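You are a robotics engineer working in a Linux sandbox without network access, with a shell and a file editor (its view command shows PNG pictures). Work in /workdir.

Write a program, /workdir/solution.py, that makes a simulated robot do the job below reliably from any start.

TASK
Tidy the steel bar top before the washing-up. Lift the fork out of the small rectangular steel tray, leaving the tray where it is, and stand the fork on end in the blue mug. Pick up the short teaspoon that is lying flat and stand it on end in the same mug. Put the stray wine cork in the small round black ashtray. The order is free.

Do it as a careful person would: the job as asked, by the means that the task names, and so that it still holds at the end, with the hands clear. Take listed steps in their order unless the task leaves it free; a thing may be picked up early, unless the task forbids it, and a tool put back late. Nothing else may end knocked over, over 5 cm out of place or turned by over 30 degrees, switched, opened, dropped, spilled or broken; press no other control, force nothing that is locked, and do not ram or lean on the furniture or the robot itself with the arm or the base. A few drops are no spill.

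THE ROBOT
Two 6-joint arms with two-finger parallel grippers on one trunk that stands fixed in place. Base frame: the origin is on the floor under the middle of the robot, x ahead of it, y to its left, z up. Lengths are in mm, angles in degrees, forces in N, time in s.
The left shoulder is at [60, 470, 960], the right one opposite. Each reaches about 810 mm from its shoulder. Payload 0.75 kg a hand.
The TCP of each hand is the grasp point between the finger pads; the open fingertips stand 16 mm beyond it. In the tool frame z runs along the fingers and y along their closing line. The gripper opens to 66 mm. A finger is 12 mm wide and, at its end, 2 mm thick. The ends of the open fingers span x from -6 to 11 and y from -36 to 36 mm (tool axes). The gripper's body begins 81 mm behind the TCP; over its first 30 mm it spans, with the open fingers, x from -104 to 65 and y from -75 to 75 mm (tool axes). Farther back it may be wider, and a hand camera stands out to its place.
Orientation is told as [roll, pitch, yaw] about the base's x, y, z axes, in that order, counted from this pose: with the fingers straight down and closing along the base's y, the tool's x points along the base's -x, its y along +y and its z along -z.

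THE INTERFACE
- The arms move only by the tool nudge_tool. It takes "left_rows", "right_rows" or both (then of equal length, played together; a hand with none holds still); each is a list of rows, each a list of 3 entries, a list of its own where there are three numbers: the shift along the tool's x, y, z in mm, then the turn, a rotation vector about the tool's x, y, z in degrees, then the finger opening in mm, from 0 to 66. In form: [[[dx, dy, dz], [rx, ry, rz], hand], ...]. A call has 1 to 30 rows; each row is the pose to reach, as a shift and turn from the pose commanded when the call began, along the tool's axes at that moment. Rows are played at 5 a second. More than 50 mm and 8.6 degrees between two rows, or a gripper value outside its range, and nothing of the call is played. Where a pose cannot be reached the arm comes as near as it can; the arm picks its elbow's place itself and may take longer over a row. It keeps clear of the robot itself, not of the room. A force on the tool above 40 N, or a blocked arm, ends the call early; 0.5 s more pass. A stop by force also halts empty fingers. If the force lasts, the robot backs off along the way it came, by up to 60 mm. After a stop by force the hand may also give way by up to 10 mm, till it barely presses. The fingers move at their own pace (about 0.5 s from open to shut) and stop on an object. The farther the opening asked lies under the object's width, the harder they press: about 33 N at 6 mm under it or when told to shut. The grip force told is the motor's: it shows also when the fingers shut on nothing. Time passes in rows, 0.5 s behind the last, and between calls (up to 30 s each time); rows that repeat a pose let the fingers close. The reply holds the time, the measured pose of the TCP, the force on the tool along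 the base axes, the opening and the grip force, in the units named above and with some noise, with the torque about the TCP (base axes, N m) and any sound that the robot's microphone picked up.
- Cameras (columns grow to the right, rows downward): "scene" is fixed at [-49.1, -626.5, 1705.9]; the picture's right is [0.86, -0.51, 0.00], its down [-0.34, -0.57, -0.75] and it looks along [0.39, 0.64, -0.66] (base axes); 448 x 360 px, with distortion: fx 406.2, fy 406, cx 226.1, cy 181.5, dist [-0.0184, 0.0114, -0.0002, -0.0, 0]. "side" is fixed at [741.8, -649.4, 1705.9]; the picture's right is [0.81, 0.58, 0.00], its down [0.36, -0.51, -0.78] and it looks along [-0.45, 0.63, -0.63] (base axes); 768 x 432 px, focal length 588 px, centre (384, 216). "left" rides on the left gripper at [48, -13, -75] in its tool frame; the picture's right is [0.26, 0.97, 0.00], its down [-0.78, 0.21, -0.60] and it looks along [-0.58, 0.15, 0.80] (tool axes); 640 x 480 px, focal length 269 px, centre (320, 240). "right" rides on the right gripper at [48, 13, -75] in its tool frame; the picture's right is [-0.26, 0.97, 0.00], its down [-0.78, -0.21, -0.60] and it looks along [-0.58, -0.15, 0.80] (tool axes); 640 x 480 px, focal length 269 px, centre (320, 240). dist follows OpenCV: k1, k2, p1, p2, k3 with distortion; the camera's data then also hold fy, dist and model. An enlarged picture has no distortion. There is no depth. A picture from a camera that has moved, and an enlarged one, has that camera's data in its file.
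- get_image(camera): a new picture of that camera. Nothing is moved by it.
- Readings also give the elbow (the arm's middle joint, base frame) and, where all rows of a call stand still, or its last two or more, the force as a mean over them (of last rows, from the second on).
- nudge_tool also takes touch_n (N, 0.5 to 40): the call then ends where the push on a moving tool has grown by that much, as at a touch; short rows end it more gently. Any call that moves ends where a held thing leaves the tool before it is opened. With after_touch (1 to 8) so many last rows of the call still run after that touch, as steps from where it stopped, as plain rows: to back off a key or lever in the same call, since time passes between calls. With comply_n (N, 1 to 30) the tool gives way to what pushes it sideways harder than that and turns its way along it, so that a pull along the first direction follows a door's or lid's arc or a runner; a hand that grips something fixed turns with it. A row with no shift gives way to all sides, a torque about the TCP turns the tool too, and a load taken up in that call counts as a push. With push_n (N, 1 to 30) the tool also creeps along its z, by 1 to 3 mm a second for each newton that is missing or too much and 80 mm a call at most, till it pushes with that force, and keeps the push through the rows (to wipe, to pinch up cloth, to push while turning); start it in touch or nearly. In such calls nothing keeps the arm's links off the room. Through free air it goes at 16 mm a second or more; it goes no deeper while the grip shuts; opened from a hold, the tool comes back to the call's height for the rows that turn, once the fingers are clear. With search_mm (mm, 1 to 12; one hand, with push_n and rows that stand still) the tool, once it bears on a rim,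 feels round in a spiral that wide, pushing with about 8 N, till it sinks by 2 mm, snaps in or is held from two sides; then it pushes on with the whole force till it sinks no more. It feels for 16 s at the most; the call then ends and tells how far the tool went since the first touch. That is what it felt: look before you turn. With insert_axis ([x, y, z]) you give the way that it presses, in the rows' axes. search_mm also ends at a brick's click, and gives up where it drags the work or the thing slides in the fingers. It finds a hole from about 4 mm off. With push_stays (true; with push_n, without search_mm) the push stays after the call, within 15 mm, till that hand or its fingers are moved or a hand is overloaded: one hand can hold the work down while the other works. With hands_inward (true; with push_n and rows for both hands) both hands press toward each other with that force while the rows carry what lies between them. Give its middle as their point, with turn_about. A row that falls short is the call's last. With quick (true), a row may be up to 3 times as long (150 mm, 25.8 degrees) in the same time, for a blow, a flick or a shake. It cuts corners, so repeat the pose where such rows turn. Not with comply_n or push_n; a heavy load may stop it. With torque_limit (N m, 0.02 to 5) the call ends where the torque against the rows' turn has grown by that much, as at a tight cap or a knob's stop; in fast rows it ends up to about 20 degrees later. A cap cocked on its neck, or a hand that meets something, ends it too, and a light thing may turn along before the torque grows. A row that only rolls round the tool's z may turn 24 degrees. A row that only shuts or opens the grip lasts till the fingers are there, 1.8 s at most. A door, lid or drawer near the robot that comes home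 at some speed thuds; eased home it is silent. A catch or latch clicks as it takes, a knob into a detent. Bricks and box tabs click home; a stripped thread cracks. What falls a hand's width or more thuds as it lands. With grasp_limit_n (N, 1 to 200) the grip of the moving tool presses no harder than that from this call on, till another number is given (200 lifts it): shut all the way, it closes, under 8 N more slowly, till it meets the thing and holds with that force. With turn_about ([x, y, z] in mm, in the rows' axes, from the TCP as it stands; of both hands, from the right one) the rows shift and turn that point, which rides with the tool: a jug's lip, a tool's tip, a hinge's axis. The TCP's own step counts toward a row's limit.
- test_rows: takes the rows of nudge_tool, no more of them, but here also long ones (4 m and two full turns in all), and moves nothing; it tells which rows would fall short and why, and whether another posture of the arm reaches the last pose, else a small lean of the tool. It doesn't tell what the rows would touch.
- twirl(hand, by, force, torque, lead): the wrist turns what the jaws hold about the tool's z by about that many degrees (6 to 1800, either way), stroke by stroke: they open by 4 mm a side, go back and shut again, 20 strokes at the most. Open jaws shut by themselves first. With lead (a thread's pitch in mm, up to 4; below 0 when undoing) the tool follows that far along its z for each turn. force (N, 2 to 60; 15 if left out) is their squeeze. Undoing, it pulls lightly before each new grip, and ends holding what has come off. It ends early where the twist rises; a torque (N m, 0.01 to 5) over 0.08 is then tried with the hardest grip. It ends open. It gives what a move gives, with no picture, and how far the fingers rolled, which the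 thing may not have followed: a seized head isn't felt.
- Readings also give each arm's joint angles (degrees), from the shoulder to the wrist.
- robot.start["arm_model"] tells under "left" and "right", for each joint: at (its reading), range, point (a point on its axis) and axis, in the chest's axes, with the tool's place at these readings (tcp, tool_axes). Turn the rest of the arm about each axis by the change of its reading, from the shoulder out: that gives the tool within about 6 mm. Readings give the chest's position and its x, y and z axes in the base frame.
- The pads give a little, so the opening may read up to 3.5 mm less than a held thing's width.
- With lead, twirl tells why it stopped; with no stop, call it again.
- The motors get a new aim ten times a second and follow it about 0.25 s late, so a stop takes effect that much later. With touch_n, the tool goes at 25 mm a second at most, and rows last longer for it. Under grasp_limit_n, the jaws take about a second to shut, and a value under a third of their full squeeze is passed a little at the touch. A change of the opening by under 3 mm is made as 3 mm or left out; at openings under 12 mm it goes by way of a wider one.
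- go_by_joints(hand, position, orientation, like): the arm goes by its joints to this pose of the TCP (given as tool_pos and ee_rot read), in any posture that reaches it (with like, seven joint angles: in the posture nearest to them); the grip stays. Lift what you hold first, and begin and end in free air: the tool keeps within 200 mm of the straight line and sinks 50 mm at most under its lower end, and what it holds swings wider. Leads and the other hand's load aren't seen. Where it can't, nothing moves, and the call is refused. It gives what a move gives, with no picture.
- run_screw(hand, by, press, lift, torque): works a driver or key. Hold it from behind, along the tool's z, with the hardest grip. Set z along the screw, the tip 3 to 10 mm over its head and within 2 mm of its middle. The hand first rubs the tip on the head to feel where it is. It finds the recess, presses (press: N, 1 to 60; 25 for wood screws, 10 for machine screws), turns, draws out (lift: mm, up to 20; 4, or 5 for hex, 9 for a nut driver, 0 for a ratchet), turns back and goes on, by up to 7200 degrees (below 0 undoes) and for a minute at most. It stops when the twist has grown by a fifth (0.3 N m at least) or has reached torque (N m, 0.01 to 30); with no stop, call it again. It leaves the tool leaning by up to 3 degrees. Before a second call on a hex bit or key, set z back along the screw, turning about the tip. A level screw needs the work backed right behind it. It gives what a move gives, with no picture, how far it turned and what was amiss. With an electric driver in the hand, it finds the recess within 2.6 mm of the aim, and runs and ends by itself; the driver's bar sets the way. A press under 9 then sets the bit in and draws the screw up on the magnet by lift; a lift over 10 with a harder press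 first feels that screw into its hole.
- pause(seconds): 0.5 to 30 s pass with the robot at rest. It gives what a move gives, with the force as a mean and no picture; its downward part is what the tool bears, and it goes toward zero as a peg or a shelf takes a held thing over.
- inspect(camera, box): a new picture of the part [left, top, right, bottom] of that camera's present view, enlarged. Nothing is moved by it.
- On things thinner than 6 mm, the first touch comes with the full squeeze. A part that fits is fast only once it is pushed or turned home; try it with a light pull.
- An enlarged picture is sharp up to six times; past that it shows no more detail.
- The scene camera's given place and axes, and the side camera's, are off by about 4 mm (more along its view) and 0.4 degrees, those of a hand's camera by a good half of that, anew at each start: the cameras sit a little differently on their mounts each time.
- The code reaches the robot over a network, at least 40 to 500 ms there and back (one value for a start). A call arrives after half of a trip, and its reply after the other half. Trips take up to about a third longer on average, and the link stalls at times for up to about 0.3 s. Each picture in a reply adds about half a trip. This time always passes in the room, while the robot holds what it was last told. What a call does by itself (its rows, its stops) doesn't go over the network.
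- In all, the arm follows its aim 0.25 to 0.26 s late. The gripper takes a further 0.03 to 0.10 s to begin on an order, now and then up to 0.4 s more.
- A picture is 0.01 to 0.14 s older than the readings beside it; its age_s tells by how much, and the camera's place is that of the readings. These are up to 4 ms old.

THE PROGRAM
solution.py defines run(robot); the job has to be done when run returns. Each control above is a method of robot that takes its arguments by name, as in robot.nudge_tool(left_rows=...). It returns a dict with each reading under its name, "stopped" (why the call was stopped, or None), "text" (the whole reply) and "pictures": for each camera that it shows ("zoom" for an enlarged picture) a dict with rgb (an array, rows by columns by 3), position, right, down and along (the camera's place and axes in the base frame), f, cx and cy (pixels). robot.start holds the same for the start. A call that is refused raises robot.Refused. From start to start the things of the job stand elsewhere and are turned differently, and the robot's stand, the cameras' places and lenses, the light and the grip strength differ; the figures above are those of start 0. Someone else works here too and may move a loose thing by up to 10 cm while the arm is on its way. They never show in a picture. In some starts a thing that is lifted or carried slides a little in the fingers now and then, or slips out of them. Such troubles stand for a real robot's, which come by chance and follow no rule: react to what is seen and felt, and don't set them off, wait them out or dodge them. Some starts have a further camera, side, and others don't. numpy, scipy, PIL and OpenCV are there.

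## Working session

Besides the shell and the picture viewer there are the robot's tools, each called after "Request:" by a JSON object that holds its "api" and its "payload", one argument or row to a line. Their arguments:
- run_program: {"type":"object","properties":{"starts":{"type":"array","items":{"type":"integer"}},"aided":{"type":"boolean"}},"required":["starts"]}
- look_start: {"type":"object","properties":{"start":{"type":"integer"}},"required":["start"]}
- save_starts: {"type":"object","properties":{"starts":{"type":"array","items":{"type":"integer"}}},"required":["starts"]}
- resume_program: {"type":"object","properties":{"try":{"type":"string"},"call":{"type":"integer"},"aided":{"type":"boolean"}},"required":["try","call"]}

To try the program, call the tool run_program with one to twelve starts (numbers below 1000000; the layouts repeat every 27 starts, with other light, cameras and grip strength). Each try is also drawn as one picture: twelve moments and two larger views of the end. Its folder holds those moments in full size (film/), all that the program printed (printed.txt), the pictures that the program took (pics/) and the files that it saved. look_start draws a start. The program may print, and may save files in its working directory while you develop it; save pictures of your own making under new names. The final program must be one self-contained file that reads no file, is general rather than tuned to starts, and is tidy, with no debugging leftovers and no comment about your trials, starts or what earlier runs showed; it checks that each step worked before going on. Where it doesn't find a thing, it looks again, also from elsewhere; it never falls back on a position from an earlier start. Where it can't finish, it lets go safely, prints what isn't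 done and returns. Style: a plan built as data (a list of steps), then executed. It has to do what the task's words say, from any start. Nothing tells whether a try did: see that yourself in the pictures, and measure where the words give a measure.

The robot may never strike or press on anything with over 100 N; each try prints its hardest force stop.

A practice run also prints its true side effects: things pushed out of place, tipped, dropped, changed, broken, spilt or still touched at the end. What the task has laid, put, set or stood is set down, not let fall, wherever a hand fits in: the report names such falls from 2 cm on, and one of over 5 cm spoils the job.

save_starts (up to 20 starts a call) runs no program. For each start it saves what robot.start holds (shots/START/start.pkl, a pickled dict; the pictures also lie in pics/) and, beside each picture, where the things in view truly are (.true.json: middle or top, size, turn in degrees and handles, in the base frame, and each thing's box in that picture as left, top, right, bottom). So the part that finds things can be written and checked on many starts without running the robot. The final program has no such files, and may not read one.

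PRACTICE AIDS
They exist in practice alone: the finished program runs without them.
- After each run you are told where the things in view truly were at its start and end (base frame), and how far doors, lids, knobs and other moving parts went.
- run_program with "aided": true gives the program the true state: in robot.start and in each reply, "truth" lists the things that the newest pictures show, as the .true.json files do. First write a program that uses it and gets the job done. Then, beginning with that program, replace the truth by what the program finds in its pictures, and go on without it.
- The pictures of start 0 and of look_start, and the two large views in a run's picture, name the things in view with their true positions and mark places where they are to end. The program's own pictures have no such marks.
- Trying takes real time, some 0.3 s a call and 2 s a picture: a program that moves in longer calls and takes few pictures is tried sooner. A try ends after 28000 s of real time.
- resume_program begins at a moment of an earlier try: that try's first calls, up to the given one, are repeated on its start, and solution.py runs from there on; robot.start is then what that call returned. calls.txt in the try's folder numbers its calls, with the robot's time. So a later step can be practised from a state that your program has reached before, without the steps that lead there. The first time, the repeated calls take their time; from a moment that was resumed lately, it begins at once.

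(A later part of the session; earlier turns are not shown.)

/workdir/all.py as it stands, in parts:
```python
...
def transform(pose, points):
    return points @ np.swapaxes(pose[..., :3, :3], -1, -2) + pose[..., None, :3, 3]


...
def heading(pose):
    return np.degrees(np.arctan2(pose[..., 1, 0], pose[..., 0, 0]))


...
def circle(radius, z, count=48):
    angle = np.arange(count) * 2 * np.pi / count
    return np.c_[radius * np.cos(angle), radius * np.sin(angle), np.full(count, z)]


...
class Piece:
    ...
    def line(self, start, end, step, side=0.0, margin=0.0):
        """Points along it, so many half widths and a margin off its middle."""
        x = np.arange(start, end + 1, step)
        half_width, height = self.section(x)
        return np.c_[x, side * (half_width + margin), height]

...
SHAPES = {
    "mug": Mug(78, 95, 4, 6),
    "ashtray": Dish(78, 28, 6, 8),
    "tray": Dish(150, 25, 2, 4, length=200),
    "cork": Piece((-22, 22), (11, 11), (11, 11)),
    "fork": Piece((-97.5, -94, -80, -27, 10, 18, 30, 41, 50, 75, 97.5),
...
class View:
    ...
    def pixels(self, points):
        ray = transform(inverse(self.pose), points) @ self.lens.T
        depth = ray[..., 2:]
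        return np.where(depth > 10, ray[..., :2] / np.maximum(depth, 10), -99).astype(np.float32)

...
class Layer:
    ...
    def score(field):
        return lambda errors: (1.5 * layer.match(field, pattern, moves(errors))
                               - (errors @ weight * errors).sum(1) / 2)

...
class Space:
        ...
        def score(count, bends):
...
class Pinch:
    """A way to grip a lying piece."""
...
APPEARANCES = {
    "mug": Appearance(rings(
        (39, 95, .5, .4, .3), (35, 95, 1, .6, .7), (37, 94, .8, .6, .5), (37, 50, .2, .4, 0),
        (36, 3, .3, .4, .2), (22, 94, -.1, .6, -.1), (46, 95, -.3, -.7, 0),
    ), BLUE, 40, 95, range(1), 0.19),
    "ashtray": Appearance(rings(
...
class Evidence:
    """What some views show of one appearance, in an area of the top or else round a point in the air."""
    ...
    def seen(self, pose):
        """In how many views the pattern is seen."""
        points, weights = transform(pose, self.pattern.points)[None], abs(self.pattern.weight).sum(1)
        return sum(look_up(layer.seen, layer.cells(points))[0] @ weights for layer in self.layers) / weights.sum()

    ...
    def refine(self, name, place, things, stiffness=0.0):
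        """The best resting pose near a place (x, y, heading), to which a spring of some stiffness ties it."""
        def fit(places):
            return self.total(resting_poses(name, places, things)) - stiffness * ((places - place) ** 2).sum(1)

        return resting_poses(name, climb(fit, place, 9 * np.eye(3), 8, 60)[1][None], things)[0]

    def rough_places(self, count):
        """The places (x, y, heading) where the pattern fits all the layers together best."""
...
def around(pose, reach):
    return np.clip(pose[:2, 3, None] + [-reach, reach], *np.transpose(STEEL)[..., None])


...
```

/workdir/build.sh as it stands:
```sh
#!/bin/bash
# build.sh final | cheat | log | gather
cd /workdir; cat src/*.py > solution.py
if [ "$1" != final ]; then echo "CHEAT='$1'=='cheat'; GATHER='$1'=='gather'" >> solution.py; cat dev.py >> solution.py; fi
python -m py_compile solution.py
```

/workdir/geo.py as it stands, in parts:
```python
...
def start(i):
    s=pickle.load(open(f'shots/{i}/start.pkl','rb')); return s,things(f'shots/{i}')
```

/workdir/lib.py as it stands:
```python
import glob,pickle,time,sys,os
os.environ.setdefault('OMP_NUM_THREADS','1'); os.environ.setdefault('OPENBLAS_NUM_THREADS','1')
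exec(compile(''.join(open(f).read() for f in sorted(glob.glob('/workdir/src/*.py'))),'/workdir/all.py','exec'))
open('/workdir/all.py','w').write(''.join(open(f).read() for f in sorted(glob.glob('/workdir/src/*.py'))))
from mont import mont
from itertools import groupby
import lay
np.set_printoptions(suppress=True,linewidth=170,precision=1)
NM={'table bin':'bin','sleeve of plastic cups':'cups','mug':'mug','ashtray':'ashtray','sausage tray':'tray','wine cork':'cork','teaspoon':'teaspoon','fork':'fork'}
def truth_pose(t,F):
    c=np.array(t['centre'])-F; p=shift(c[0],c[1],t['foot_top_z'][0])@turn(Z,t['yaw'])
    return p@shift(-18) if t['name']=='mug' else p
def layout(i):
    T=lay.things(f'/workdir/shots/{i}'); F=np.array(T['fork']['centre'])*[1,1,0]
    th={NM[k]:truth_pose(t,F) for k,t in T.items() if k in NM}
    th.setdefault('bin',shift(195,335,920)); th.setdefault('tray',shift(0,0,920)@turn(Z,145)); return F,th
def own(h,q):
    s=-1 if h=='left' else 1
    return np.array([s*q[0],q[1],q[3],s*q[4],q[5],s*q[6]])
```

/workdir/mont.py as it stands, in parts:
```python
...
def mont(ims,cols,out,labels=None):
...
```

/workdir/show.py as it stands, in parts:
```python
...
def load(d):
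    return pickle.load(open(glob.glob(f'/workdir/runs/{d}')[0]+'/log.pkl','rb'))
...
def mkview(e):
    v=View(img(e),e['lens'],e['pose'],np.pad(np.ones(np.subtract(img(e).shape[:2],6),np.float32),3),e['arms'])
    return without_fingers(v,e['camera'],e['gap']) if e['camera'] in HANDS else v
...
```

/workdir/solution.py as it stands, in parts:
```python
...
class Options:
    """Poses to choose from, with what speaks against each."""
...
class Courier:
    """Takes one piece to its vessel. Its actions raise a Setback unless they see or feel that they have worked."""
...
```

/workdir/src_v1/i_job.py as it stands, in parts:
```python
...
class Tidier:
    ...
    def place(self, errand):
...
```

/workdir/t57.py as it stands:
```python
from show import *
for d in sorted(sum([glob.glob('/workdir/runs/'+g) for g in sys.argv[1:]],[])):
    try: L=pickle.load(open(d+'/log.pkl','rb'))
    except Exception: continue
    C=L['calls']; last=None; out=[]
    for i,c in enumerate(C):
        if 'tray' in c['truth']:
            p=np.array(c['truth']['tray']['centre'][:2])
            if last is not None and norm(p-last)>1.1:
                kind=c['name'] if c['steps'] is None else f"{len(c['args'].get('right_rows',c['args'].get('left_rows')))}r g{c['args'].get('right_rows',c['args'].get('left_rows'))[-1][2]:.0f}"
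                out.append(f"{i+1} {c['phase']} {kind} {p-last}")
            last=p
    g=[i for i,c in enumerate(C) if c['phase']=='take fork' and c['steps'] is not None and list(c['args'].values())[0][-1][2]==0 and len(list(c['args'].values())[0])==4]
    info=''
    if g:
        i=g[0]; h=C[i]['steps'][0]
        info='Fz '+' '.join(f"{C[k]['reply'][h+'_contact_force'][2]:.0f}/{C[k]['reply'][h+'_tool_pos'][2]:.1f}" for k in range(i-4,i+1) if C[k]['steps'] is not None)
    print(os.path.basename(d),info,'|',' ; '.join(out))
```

```bash
cd /workdir && cat > force_shim.py <<'E'

_choose=Courier.choose; _g=Pinch.grasps; _done=set(); _tk=Courier.take
def _variant(place): return int(abs(place.robot.start['left_tool_pos'][0]*10+place.robot.start['right_contact_force'][0]*10))%2
def choose(s):
    if s.piece in _done: return _choose(s)
    e=s.errand; v=_variant(s.place)
    def grasps(p,name):
        o=_g(p,name)
        if p is e.usual: return o
        lean=np.degrees(np.arcsin(abs(o.poses[:,2,1]))); return Options(o.poses,o.cost*.05+(30-lean)*(2 if v==0 or name=='cork' else .2)+(abs(o.poses[:,0,3]+70) if v and name!='cork' else 0))
    tk=Courier.takings
    def takings(c,arm,pinch,tools):
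        w,j,cost=tk(c,arm,pinch,tools)
        own=len(tools)==len(_g(pinch,c.piece).cost)
        skip=own and (pinch is e.usual or (v and c.piece=='cork' and pinch.spin==0))
        return (w[:0],j[:0],cost[:0]) if skip else (w,j,cost)
    Pinch.grasps,Courier.takings=grasps,takings
    try: return _choose(s)
    finally: Pinch.grasps,Courier.takings=_g,tk
def take(s):
    g=s.grip; print(s.piece,s.arm.hand,'usual' if s.pinch is s.errand.usual else 'makeshift','x %.0f lean %.0f tilt %.0f spin %d'%(g[0,3],np.degrees(np.arcsin(g[2,1])),np.degrees(np.arcsin(g[2,0])),s.pinch.spin),s.detour)
    _tk(s); _done.add(s.piece)
Courier.choose=choose; Courier.take=take
E
./build.sh log && cat force_shim.py >> solution.py
```

```text
(no output)
```

Request:
{"api": "run_program", "payload": {
  "starts": [2,5,12,22],
  "aided": true
}}

```text
start 2: the program ran to its end; ended at 430 s after 258 calls; force stops 0; side effects: none; picture: runs/034_start2/film.png
truly, at the start (base frame, mm): fork middle [420.0, -230.0, 935.0], turned 178.0 degrees; mug middle [537.0, -60.0, 968.0], turned 0.0 degrees; teaspoon middle [396.0, -75.0, 927.0], turned 5.0 degrees; wine cork middle [326.0, -11.0, 931.0], turned -156.0 degrees; ashtray middle [435.0, 129.0, 934.0], turned 60.0 degrees; white beer tap middle [470.0, 535.0, 1275.0], turned to -0.0 degrees (shut 0.0, open 50.0); dark beer tap middle [470.0, 335.0, 1275.0], turned to 0.0 degrees (shut 0.0, open 50.0); sausage tray middle [420.0, -230.0, 932.0], turned 145.0 degrees; cherry beer tap middle [470.0, 225.0, 1275.0], turned to -0.0 degrees (shut 0.0, open 50.0); sleeve of plastic cups middle [525.0, 250.0, 1020.0], turned 0.0 degrees; spray bottle middle [635.0, 285.0, 1039.0], turned -70.0 degrees
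truly, at the end (base frame, mm): fork middle [545.0, -52.0, 1008.0], turned -155.0 degrees; mug middle [537.0, -60.0, 968.0], turned 0.0 degrees; teaspoon middle [528.0, -35.0, 992.0], turned -84.0 degrees; wine cork middle [433.0, 134.0, 939.0], turned -137.0 degrees; ashtray middle [432.0, 133.0, 934.0], turned 60.0 degrees; white beer tap middle [470.0, 535.0, 1275.0], turned to -0.0 degrees (shut 0.0, open 50.0); dark beer tap middle [470.0, 335.0, 1275.0], turned to 0.0 degrees (shut 0.0, open 50.0); cherry beer tap middle [470.0, 225.0, 1275.0], turned to -0.0 degrees (shut 0.0, open 50.0); sleeve of plastic cups middle [525.0, 250.0, 1020.0], turned 0.0 degrees; sink spout middle [602.0, -602.0, 1035.0], turned to -26.0 degrees (shut -42.0, open 42.0); sausage tray middle [420.0, -230.0, 932.0], turned 145.0 degrees; spray bottle middle [635.0, 285.0, 1039.0], turned -70.0 degrees
truly, parts that move: white beer tap turns from 0 (shut) to 50 (open) degrees: -0 at the start, -0 to -0 on the way, -0 at the end; dark beer tap turns from 0 (shut) to 50 (open) degrees: 0 at the start, 0 to 0 on the way, 0 at the end; cherry beer tap turns from 0 (shut) to 50 (open) degrees: -0 at the start, -0 to -0 on the way, -0 at the end; sink spout turns from -42 (shut) to 42 (open) degrees: -26 at the start, -26 to -26 on the way, -26 at the end; hot tap turns from 0 (shut) to 180 (open) degrees: 0 at the start, 0 to 0 on the way, 0 at the end; spray bottle trigger turns from 0 (shut) to 20 (open) degrees: -0 at the start, -0 to -0 on the way, -0 at the end
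cork left makeshift x -0 lean -20 tilt -0 spin 0 True
cork left usual x 0 lean 0 tilt -0 spin 0 False
cork inside 0.34
teaspoon left makeshift x 3 lean 30 tilt 7 spin 0 True
teaspoon right usual x -39 lean 0 tilt 16 spin 0 False
teaspoon inside 0.14
fork right makeshift x -17 lean 30 tilt 14 spin 0 True
fork right usual x -45 lean 0 tilt -16 spin 0 False
fork inside 0.2
cpu 75 calls 258

start 5: the program ran to its end; ended at 738 s after 404 calls; force stops 0; side effects: sausage tray was pushed out of place; picture: runs/034_start5/film.png
truly, at the start (base frame, mm): fork middle [420.0, -230.0, 935.0], turned 178.0 degrees; mug middle [650.0, -60.0, 968.0], turned 79.0 degrees; teaspoon middle [355.0, -19.0, 927.0], turned -41.0 degrees; wine cork middle [462.0, 45.0, 931.0], turned 122.0 degrees; ashtray middle [312.0, 200.0, 934.0], turned -120.0 degrees; white beer tap middle [470.0, 535.0, 1275.0], turned to -0.0 degrees (shut 0.0, open 50.0); dark beer tap middle [470.0, 335.0, 1275.0], turned to 0.0 degrees (shut 0.0, open 50.0); cherry beer tap middle [470.0, 225.0, 1275.0], turned to -0.0 degrees (shut 0.0, open 50.0); sleeve of plastic cups middle [525.0, 250.0, 1020.0], turned 0.0 degrees; sink spout middle [602.0, -602.0, 1035.0], turned to -26.0 degrees (shut -42.0, open 42.0); sausage tray middle [420.0, -230.0, 932.0], turned 145.0 degrees; spray bottle trigger middle [625.0, 313.0, 1113.0], turned to -0.0 degrees (shut 0.0, open 20.0); spray bottle middle [635.0, 285.0, 1039.0], turned -70.0 degrees; hot tap middle [679.0, -581.0, 967.0], turned to 0.0 degrees (shut 0.0, open 180.0)
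truly, at the end (base frame, mm): fork middle [660.0, -81.0, 1024.0], turned 18.0 degrees; mug middle [650.0, -60.0, 968.0], turned 79.0 degrees; teaspoon middle [660.0, -55.0, 993.0], turned -141.0 degrees; wine cork middle [313.0, 199.0, 939.0], turned 151.0 degrees; ashtray middle [312.0, 199.0, 934.0], turned -119.0 degrees; white beer tap middle [470.0, 535.0, 1275.0], turned to -0.0 degrees (shut 0.0, open 50.0); dark beer tap middle [470.0, 335.0, 1275.0], turned to 0.0 degrees (shut 0.0, open 50.0); cherry beer tap middle [470.0, 225.0, 1275.0], turned to -0.0 degrees (shut 0.0, open 50.0); sleeve of plastic cups middle [525.0, 250.0, 1020.0], turned 0.0 degrees; sink spout middle [602.0, -602.0, 1035.0], turned to -26.0 degrees (shut -42.0, open 42.0); spray bottle trigger middle [625.0, 313.0, 1113.0], turned to -0.0 degrees (shut 0.0, open 20.0); spray bottle middle [635.0, 285.0, 1039.0], turned -70.0 degrees
truly, parts that move: white beer tap turns from 0 (shut) to 50 (open) degrees: -0 at the start, -0 to -0 on the way, -0 at the end; dark beer tap turns from 0 (shut) to 50 (open) degrees: 0 at the start, 0 to 0 on the way, 0 at the end; cherry beer tap turns from 0 (shut) to 50 (open) degrees: -0 at the start, -0 to -0 on the way, -0 at the end; sink spout turns from -42 (shut) to 42 (open) degrees: -26 at the start, -26 to -26 on the way, -26 at the end; spray bottle trigger turns from 0 (shut) to 20 (open) degrees: -0 at the start, -0 to -0 on the way, -0 at the end; hot tap turns from 0 (shut) to 180 (open) degrees: 0 at the start, 0 to 0 on the way, 0 at the end
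cork right makeshift x 1 lean -10 tilt -39 spin 90 True
cork left usual x -0 lean 0 tilt -0 spin 0 False
cork inside 0.3
teaspoon left makeshift x -66 lean -10 tilt -39 spin 0 True
Setback: [120 take teaspoon] the fingers have not closed on the teaspoon
teaspoon left makeshift x -66 lean -10 tilt -39 spin 0 True
Setback: [166 approach teaspoon] the teaspoon is not seen under the hand
teaspoon right usual x -39 lean 0 tilt 16 spin 0 False
teaspoon inside 0.22
fork right makeshift x -70 lean -10 tilt -0 spin 0 True
Setback: [228 take fork] the right arm stopped: stopped in row 5 (right hand): the held thing left the tool; the commanded pose is now the measured one
fork right makeshift x -70 lean -10 tilt -0 spin 0 True
Setback: [262 take fork] the fingers have not closed on the fork
fork right makeshift x -68 lean -10 tilt 8 spin 0 True
Setback: [280 take fork] the fingers have not closed on the fork
fork right makeshift x -68 lean -10 tilt 8 spin 0 True
Setback: [313 take fork] the fingers have not closed on the fork
fork right makeshift x -68 lean -10 tilt 8 spin 0 True
fork right usual x -42 lean 0 tilt -0 spin 0 False
fork inside 0.1
fork inside 0.09
fork inside 0.1
cpu 134 calls 404

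start 12: the program ran to its end; ended at 759 s after 391 calls; force stops 0; side effects: none; picture: runs/034_start12/film.png
truly, at the start (base frame, mm): fork middle [420.0, -230.0, 935.0], turned 178.0 degrees; mug middle [610.0, -134.0, 968.0], turned -84.0 degrees; teaspoon middle [390.0, -25.0, 927.0], turned -163.0 degrees; wine cork middle [330.0, 75.0, 931.0], turned 83.0 degrees; ashtray middle [417.0, 235.0, 934.0], turned 73.0 degrees; dark beer tap middle [470.0, 335.0, 1275.0], turned to 0.0 degrees (shut 0.0, open 50.0); cherry beer tap middle [470.0, 225.0, 1275.0], turned to -0.0 degrees (shut 0.0, open 50.0); sleeve of plastic cups middle [525.0, 250.0, 1020.0], turned 0.0 degrees; sink spout middle [602.0, -602.0, 1035.0], turned to -26.0 degrees (shut -42.0, open 42.0); sausage tray middle [420.0, -230.0, 932.0], turned 145.0 degrees; spray bottle middle [635.0, 285.0, 1039.0], turned -70.0 degrees; hot tap middle [679.0, -581.0, 967.0], turned to 0.0 degrees (shut 0.0, open 180.0)
truly, at the end (base frame, mm): fork middle [398.0, -43.0, 933.0], turned 23.0 degrees; mug middle [610.0, -134.0, 968.0], turned -84.0 degrees; teaspoon middle [628.0, -107.0, 990.0], turned -165.0 degrees; wine cork middle [415.0, 233.0, 939.0], turned 27.0 degrees; ashtray middle [416.0, 235.0, 934.0], turned 73.0 degrees; dark beer tap middle [470.0, 335.0, 1275.0], turned to 0.0 degrees (shut 0.0, open 50.0); cherry beer tap middle [470.0, 225.0, 1275.0], turned to -0.0 degrees (shut 0.0, open 50.0); sleeve of plastic cups middle [525.0, 250.0, 1020.0], turned 0.0 degrees; sink spout middle [602.0, -602.0, 1035.0], turned to -26.0 degrees (shut -42.0, open 42.0); sausage tray middle [420.0, -230.0, 932.0], turned 145.0 degrees; spray bottle middle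 [635.0, 285.0, 1039.0], turned -70.0 degrees
truly, parts that move: dark beer tap turns from 0 (shut) to 50 (open) degrees: 0 at the start, 0 to 0 on the way, 0 at the end; cherry beer tap turns from 0 (shut) to 50 (open) degrees: -0 at the start, -0 to -0 on the way, -0 at the end; sink spout turns from -42 (shut) to 42 (open) degrees: -26 at the start, -26 to -26 on the way, -26 at the end; hot tap turns from 0 (shut) to 180 (open) degrees: 0 at the start, 0 to 0 on the way, 0 at the end; spray bottle trigger turns from 0 (shut) to 20 (open) degrees: -0 at the start, -0 to -0 on the way, -0 at the end; white beer tap turns from 0 (shut) to 50 (open) degrees: -0 at the start, -0 to -0 on the way, -0 at the end; amber beer tap turns from 0 (shut) to 50 (open) degrees: 0 at the start, 0 to 0 on the way, 0 at the end; blonde beer tap turns from 0 (shut) to 50 (open) degrees: -0 at the start, -0 to -0 on the way, -0 at the end
cork left makeshift x 1 lean -20 tilt 8 spin 0 True
cork left usual x -1 lean 0 tilt 8 spin 0 False
cork inside 0.3
teaspoon right makeshift x -14 lean -30 tilt -0 spin 0 True
teaspoon right usual x -39 lean 0 tilt 16 spin 0 False
teaspoon inside 0.2
fork right makeshift x 10 lean 30 tilt -0 spin 0 True
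Setback: [219 approach fork] the fork is not where it was
fork inside 0.1
fork inside 0.13
fork inside 0.14
Setback: [260 confirm fork] the fork is not in the mug
fork inside 0.1
fork inside 0.11
fork inside 0.13
Setback: [303 confirm fork] the fork is not in the mug
fork inside 0.13
fork inside 0.11
fork inside 0.14
Setback: [349 confirm fork] the fork is not in the mug
fork inside 0.13
fork inside 0.15
cpu 168 calls 391

start 22: the program ran to its end; ended at 421 s after 261 calls; force stops 0; side effects: none; picture: runs/034_start22/film.png
truly, at the start (base frame, mm): fork middle [420.0, -230.0, 935.0], turned 178.0 degrees; mug middle [628.0, -69.0, 968.0], turned -27.0 degrees; teaspoon middle [406.0, -74.0, 927.0], turned -177.0 degrees; wine cork middle [392.0, -24.0, 931.0], turned 4.0 degrees; ashtray middle [418.0, 186.0, 934.0], turned 8.0 degrees; white beer tap middle [470.0, 535.0, 1275.0], turned to -0.0 degrees (shut 0.0, open 50.0); dark beer tap middle [470.0, 335.0, 1275.0], turned to 0.0 degrees (shut 0.0, open 50.0); sausage tray middle [420.0, -230.0, 932.0], turned 145.0 degrees; cherry beer tap middle [470.0, 225.0, 1275.0], turned to -0.0 degrees (shut 0.0, open 50.0); sleeve of plastic cups middle [525.0, 250.0, 1020.0], turned 0.0 degrees; spray bottle trigger middle [625.0, 313.0, 1113.0], turned to -0.0 degrees (shut 0.0, open 20.0); spray bottle middle [635.0, 285.0, 1039.0], turned -70.0 degrees
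truly, at the end (base frame, mm): fork middle [632.0, -53.0, 1011.0], turned -160.0 degrees; mug middle [628.0, -69.0, 968.0], turned -27.0 degrees; teaspoon middle [634.0, -50.0, 991.0], turned -171.0 degrees; wine cork middle [415.0, 189.0, 939.0], turned 73.0 degrees; ashtray middle [413.0, 188.0, 934.0], turned 8.0 degrees; white beer tap middle [470.0, 535.0, 1275.0], turned to -0.0 degrees (shut 0.0, open 50.0); dark beer tap middle [470.0, 335.0, 1275.0], turned to 0.0 degrees (shut 0.0, open 50.0); cherry beer tap middle [470.0, 225.0, 1275.0], turned to -0.0 degrees (shut 0.0, open 50.0); sink spout middle [602.0, -602.0, 1035.0], turned to -26.0 degrees (shut -42.0, open 42.0); sleeve of plastic cups middle [525.0, 250.0, 1020.0], turned 0.0 degrees; sausage tray middle [421.0, -228.0, 932.0], turned 146.0 degrees; spray bottle middle [635.0, 285.0, 1039.0], turned -70.0 degrees
truly, parts that move: white beer tap turns from 0 (shut) to 50 (open) degrees: -0 at the start, -0 to -0 on the way, -0 at the end; dark beer tap turns from 0 (shut) to 50 (open) degrees: 0 at the start, 0 to 0 on the way, 0 at the end; cherry beer tap turns from 0 (shut) to 50 (open) degrees: -0 at the start, -0 to -0 on the way, -0 at the end; spray bottle trigger turns from 0 (shut) to 20 (open) degrees: -0 at the start, -0 to -0 on the way, -0 at the end; sink spout turns from -42 (shut) to 42 (open) degrees: -26 at the start, -26 to -26 on the way, -26 at the end; hot tap turns from 0 (shut) to 180 (open) degrees: 0 at the start, 0 to 0 on the way, 0 at the end
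cork left makeshift x -1 lean -10 tilt 31 spin 90 True
cork left usual x -1 lean 0 tilt 8 spin 0 False
cork inside 0.3
teaspoon right makeshift x -52 lean 10 tilt -8 spin 0 True
teaspoon right usual x -39 lean 0 tilt 16 spin 0 False
teaspoon inside 0.17
fork right makeshift x -70 lean -10 tilt -0 spin 0 True
fork right usual x -42 lean 0 tilt -0 spin 0 False
fork inside 0.12
fork inside 0.12
fork inside 0.16
cpu 73 calls 261
```

```bash
cd /workdir && python t57.py '034_start5' '034_start22' '034_start2' '034_start12' | cut -c1-1500; cat > t66.py <<'E'
from show import *
L=load('034_start12'); F=np.r_[L['calls'][-1]['state'][:2],0]
D=[d for d in L['detects'] if d['name']=='fork' and d['call']>205]
t=[c['truth']['fork'] for c in L['calls'] if 'fork' in c['truth']][-1]; print(t)
c=np.array(t['centre'])-F; ims=[]; labs=[]
for d in D[:3]:
    views=[mkview(L['views'][n]) for n in d['views']]; E=Evidence(APPEARANCES['fork'],views,d['things'],d['area'])
    p=E.refine('fork',np.r_[c[:2],t['yaw']],d['things']); print(d['call'],d['phase'],d['area'],len(views),'true score %.3f'%E.score(p),p[:3,3],heading(p),'seen %.1f'%E.seen(p),d['result'] is not None)
    for pl in E.rough_places(5):
        q=E.refine('fork',pl,d['things']); print('    ',q[:2,3],'%.0f'%heading(q),'%.3f'%E.score(q))
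    if len(ims)<12:
      for v,n in zip(views,d['views']):
        E1=Evidence(APPEARANCES['fork'],[v],d['things'],around(p,20))
        if E1.seen(p)<.3: continue
        cc=v.pixels(p[None,:3,3])[0]; r=np.abs(v.pixels(p[:3,3]+circle(120,0))-cc).max()
        M=np.float32([[200/r,0,200-cc[0]*200/r],[0,200/r,200-cc[1]*200/r]]); im=cv2.warpAffine(v.rgb[...,::-1],M,(400,400))
        for q in v.pixels(transform(p,np.vstack([SHAPES['fork'].line(-95,97,16,s) for s in(-1,1)]))): cv2.circle(im,tuple((M@np.r_[q,1]).astype(int).tolist()),1,(0,0,255),-1)
        ims.append(im); labs.append(f"{L['views'][n]['camera']} {E1.score(p):.2f} {E1.seen(p):.1f}")
mont(ims[:12],4,'v/s12.png',labs)
E
python t66.py
```

```text
034_start12 Fz 7/941.5 11/941.4 13/941.2 -5/943.3 0/943.9 | 
034_start2 Fz 6/941.7 9/940.3 15/940.1 4/940.2 5/940.3 | 
034_start22 Fz 10/941.8 18/941.5 20/941.5 11/941.6 4/941.1 | 
034_start5 Fz 6/941.1 9/940.7 16/940.4 6/940.5 8/940.2 | 314 recover fork 4r g22 [ 1. -5.] ; 331 take fork 4r g0 [-2.  2.] ; 332 take fork 8r g0 [-2.  1.] ; 334 bring fork 28r g0 [-20. 134.] ; 335 lower fork 6r g0 [0. 2.] ; 341 release fork 4r g22 [6. 0.] ; 355 take fork 4r g0 [-3.  2.]
{'name': 'fork', 'centre': [398.0, -43.0, 933.0], 'size': [195.0, 25.0, 22.0], 'yaw': 23.0, 'tilt': 63, 'foot_top_z': [913.0, 953.0], 'handles': [[374.0, -57.0, 930.0]]}
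219 approach fork [[-130.   90.]
 [  70.  290.]] 3 true score 0.090 [-12.7 191.4 920. ] 26.89893619039815 seen 1.6 False
     [-12.7 191.4] 27 0.090
     [-13.  191.1] 27 0.089
     [-60.6 165.7] -152 0.074
     [-28.7 239.2] -74 0.066
     [-71.3 257.6] -79 0.072
234 survey ((-140, 285), (-130, 800)) 8 true score 0.106 [-11.9 187.5 920. ] 25.576360914040247 seen 5.0 False
     [-12.1 187.5] 26 0.106
     [ 15.5 197.7] 19 0.099
     [-63.1 160.1] -148 0.103
     [-75.5 289.9] -80 0.080
     [-89.2 403.1] 93 0.092
248 survey ((-140, 285), (-130, 800)) 16 true score 0.120 [-12.9 187.2 920. ] 25.93469717340688 seen 10.0 False
     [-12.8 187.3] 26 0.120
     [-63.3 160.2] -148 0.113
     [-75.4 289.1] -80 0.084
     [-136.5  178.3] -87 0.097
     [-89.2 402.7] 93 0.094
```

View /workdir/v/s12.png

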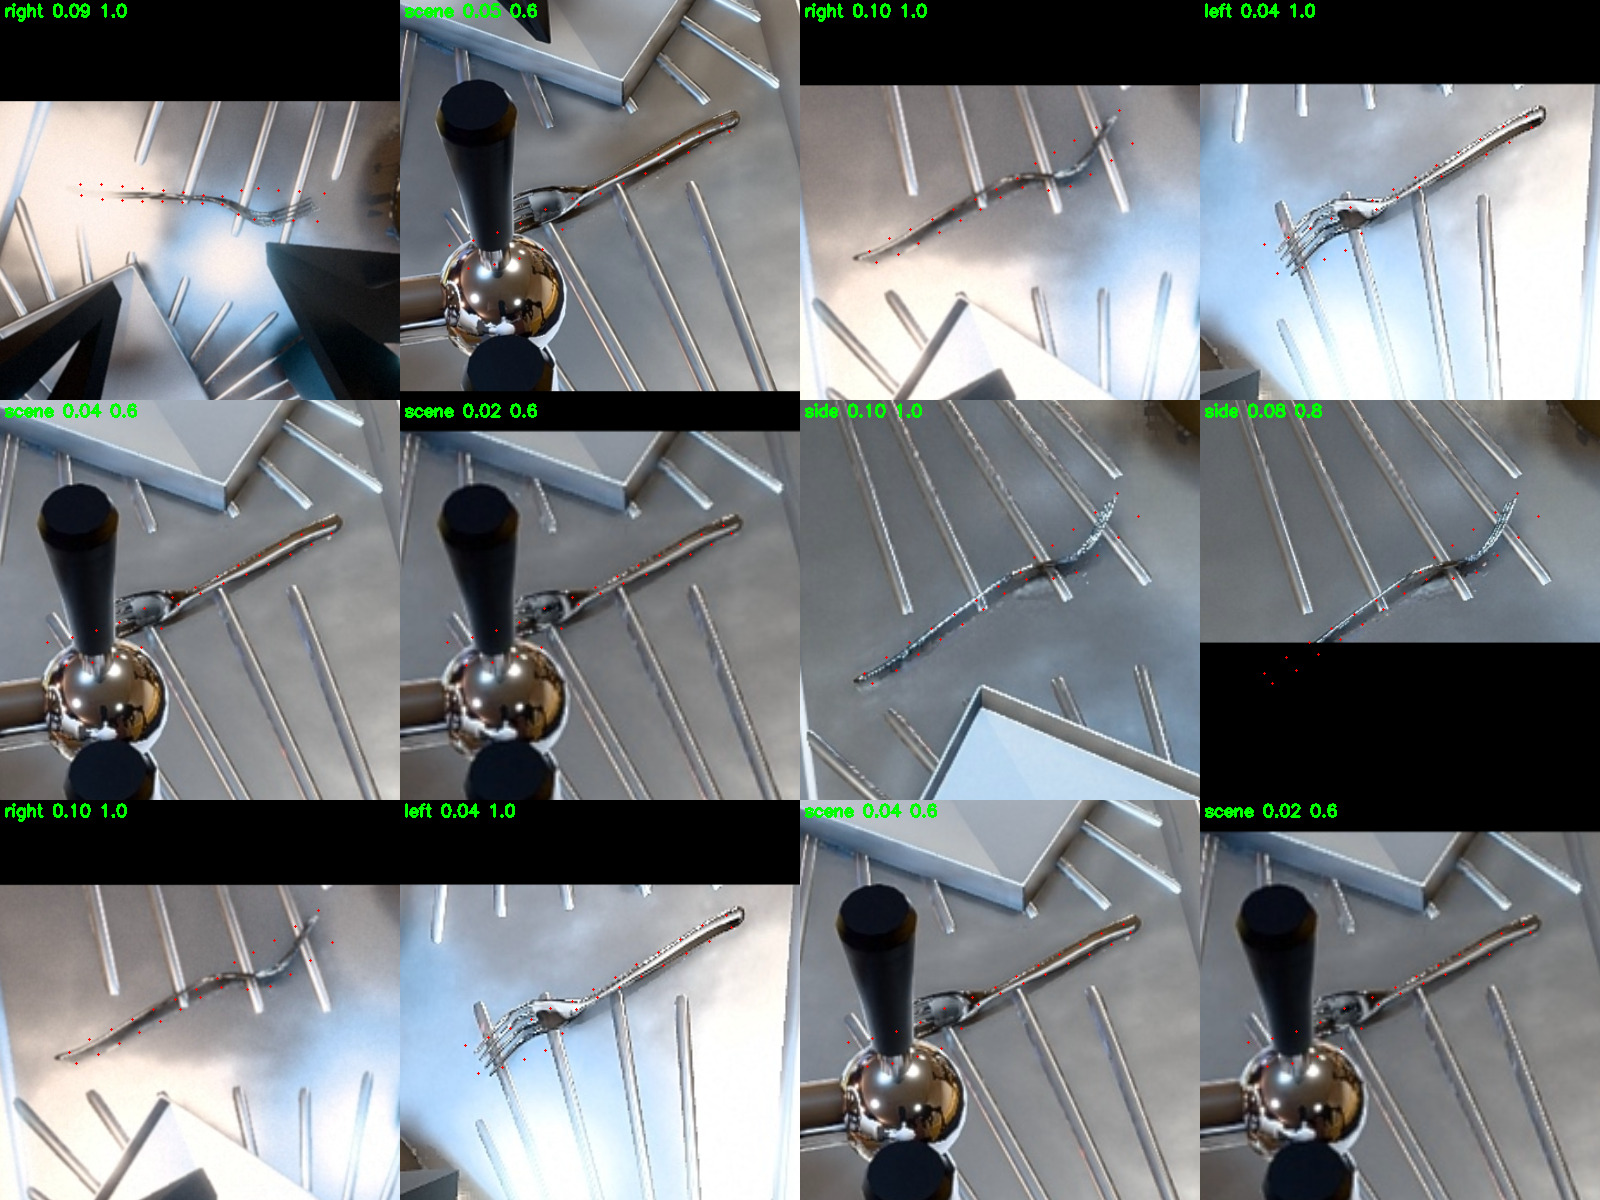

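```bash
cd /workdir; ls; wc -l src/*.py; cat build.sh
```

```text
__pycache__
all.py
ba.py
ba2.pkl
ba2.py
ba3.py
build.sh
data.py
dev.py
dry.py
exp1.py
exp2.py
fans.pkl
final_v1.py
final_v2.py
final_v3.py
final_v4.py
final_v5.py
final_v6.py
fing.py
fits.pkl
force_shim.py
fuzz.py
fuzz1.txt
geo.py
kin.py
lay.py
lib.py
loc.py
map1.npy
map1.py
map2.py
marks.pkl
mont.py
p1.py
p2.py
p3.py
patch1.py
pics
rank.pkl
runs
setfans.py
shots
show.py
solution.py
src
src_v1
src_v2
src_v3
src_v4
src_v5
src_v6
src_v7
start0
sv.py
t1.py
t10.py
t11.py
t12.py
t13.py
t14.py
t15.py
t16.py
t17.py
t18.py
t19.py
t2.py
t20.py
t21.py
t22.py
t23.py
t24.py
t25.py
t26.py
t27.py
t28.py
t29.py
t3.py
t30.py
t31.py
t32.py
t33.py
t34.py
t35.py
t36.py
t37.py
t38.py
t39.py
t4.py
t40.py
t41.py
t42.py
t43.py
t44.py
t45.py
t46.py
t47.py
t48.py
t49.py
t5.py
t50.py
t51.py
t52.py
t53.py
t54.py
t55.py
t56.py
t57.py
t58.py
t59.py
t6.py
t60.py
t61.py
t62.py
t63.py
t64.py
t65.py
t66.py
t7.py
t8.py
t9.py
trk.pkl
tune.py
tune2.py
v
   87 src/a_head.py
  166 src/b_bar.py
   76 src/c_kin.py
  158 src/d_view.py
  156 src/e_calib.py
  117 src/f_arm.py
  181 src/g_plan.py
  171 src/h_find.py
  510 src/i_job.py
 1622 total
#!/bin/bash
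# build.sh final | cheat | log | gather
cd /workdir; cat src/*.py > solution.py
if [ "$1" != final ]; then echo "CHEAT='$1'=='cheat'; GATHER='$1'=='gather'" >> solution.py; cat dev.py >> solution.py; fi
python -m py_compile solution.py
```

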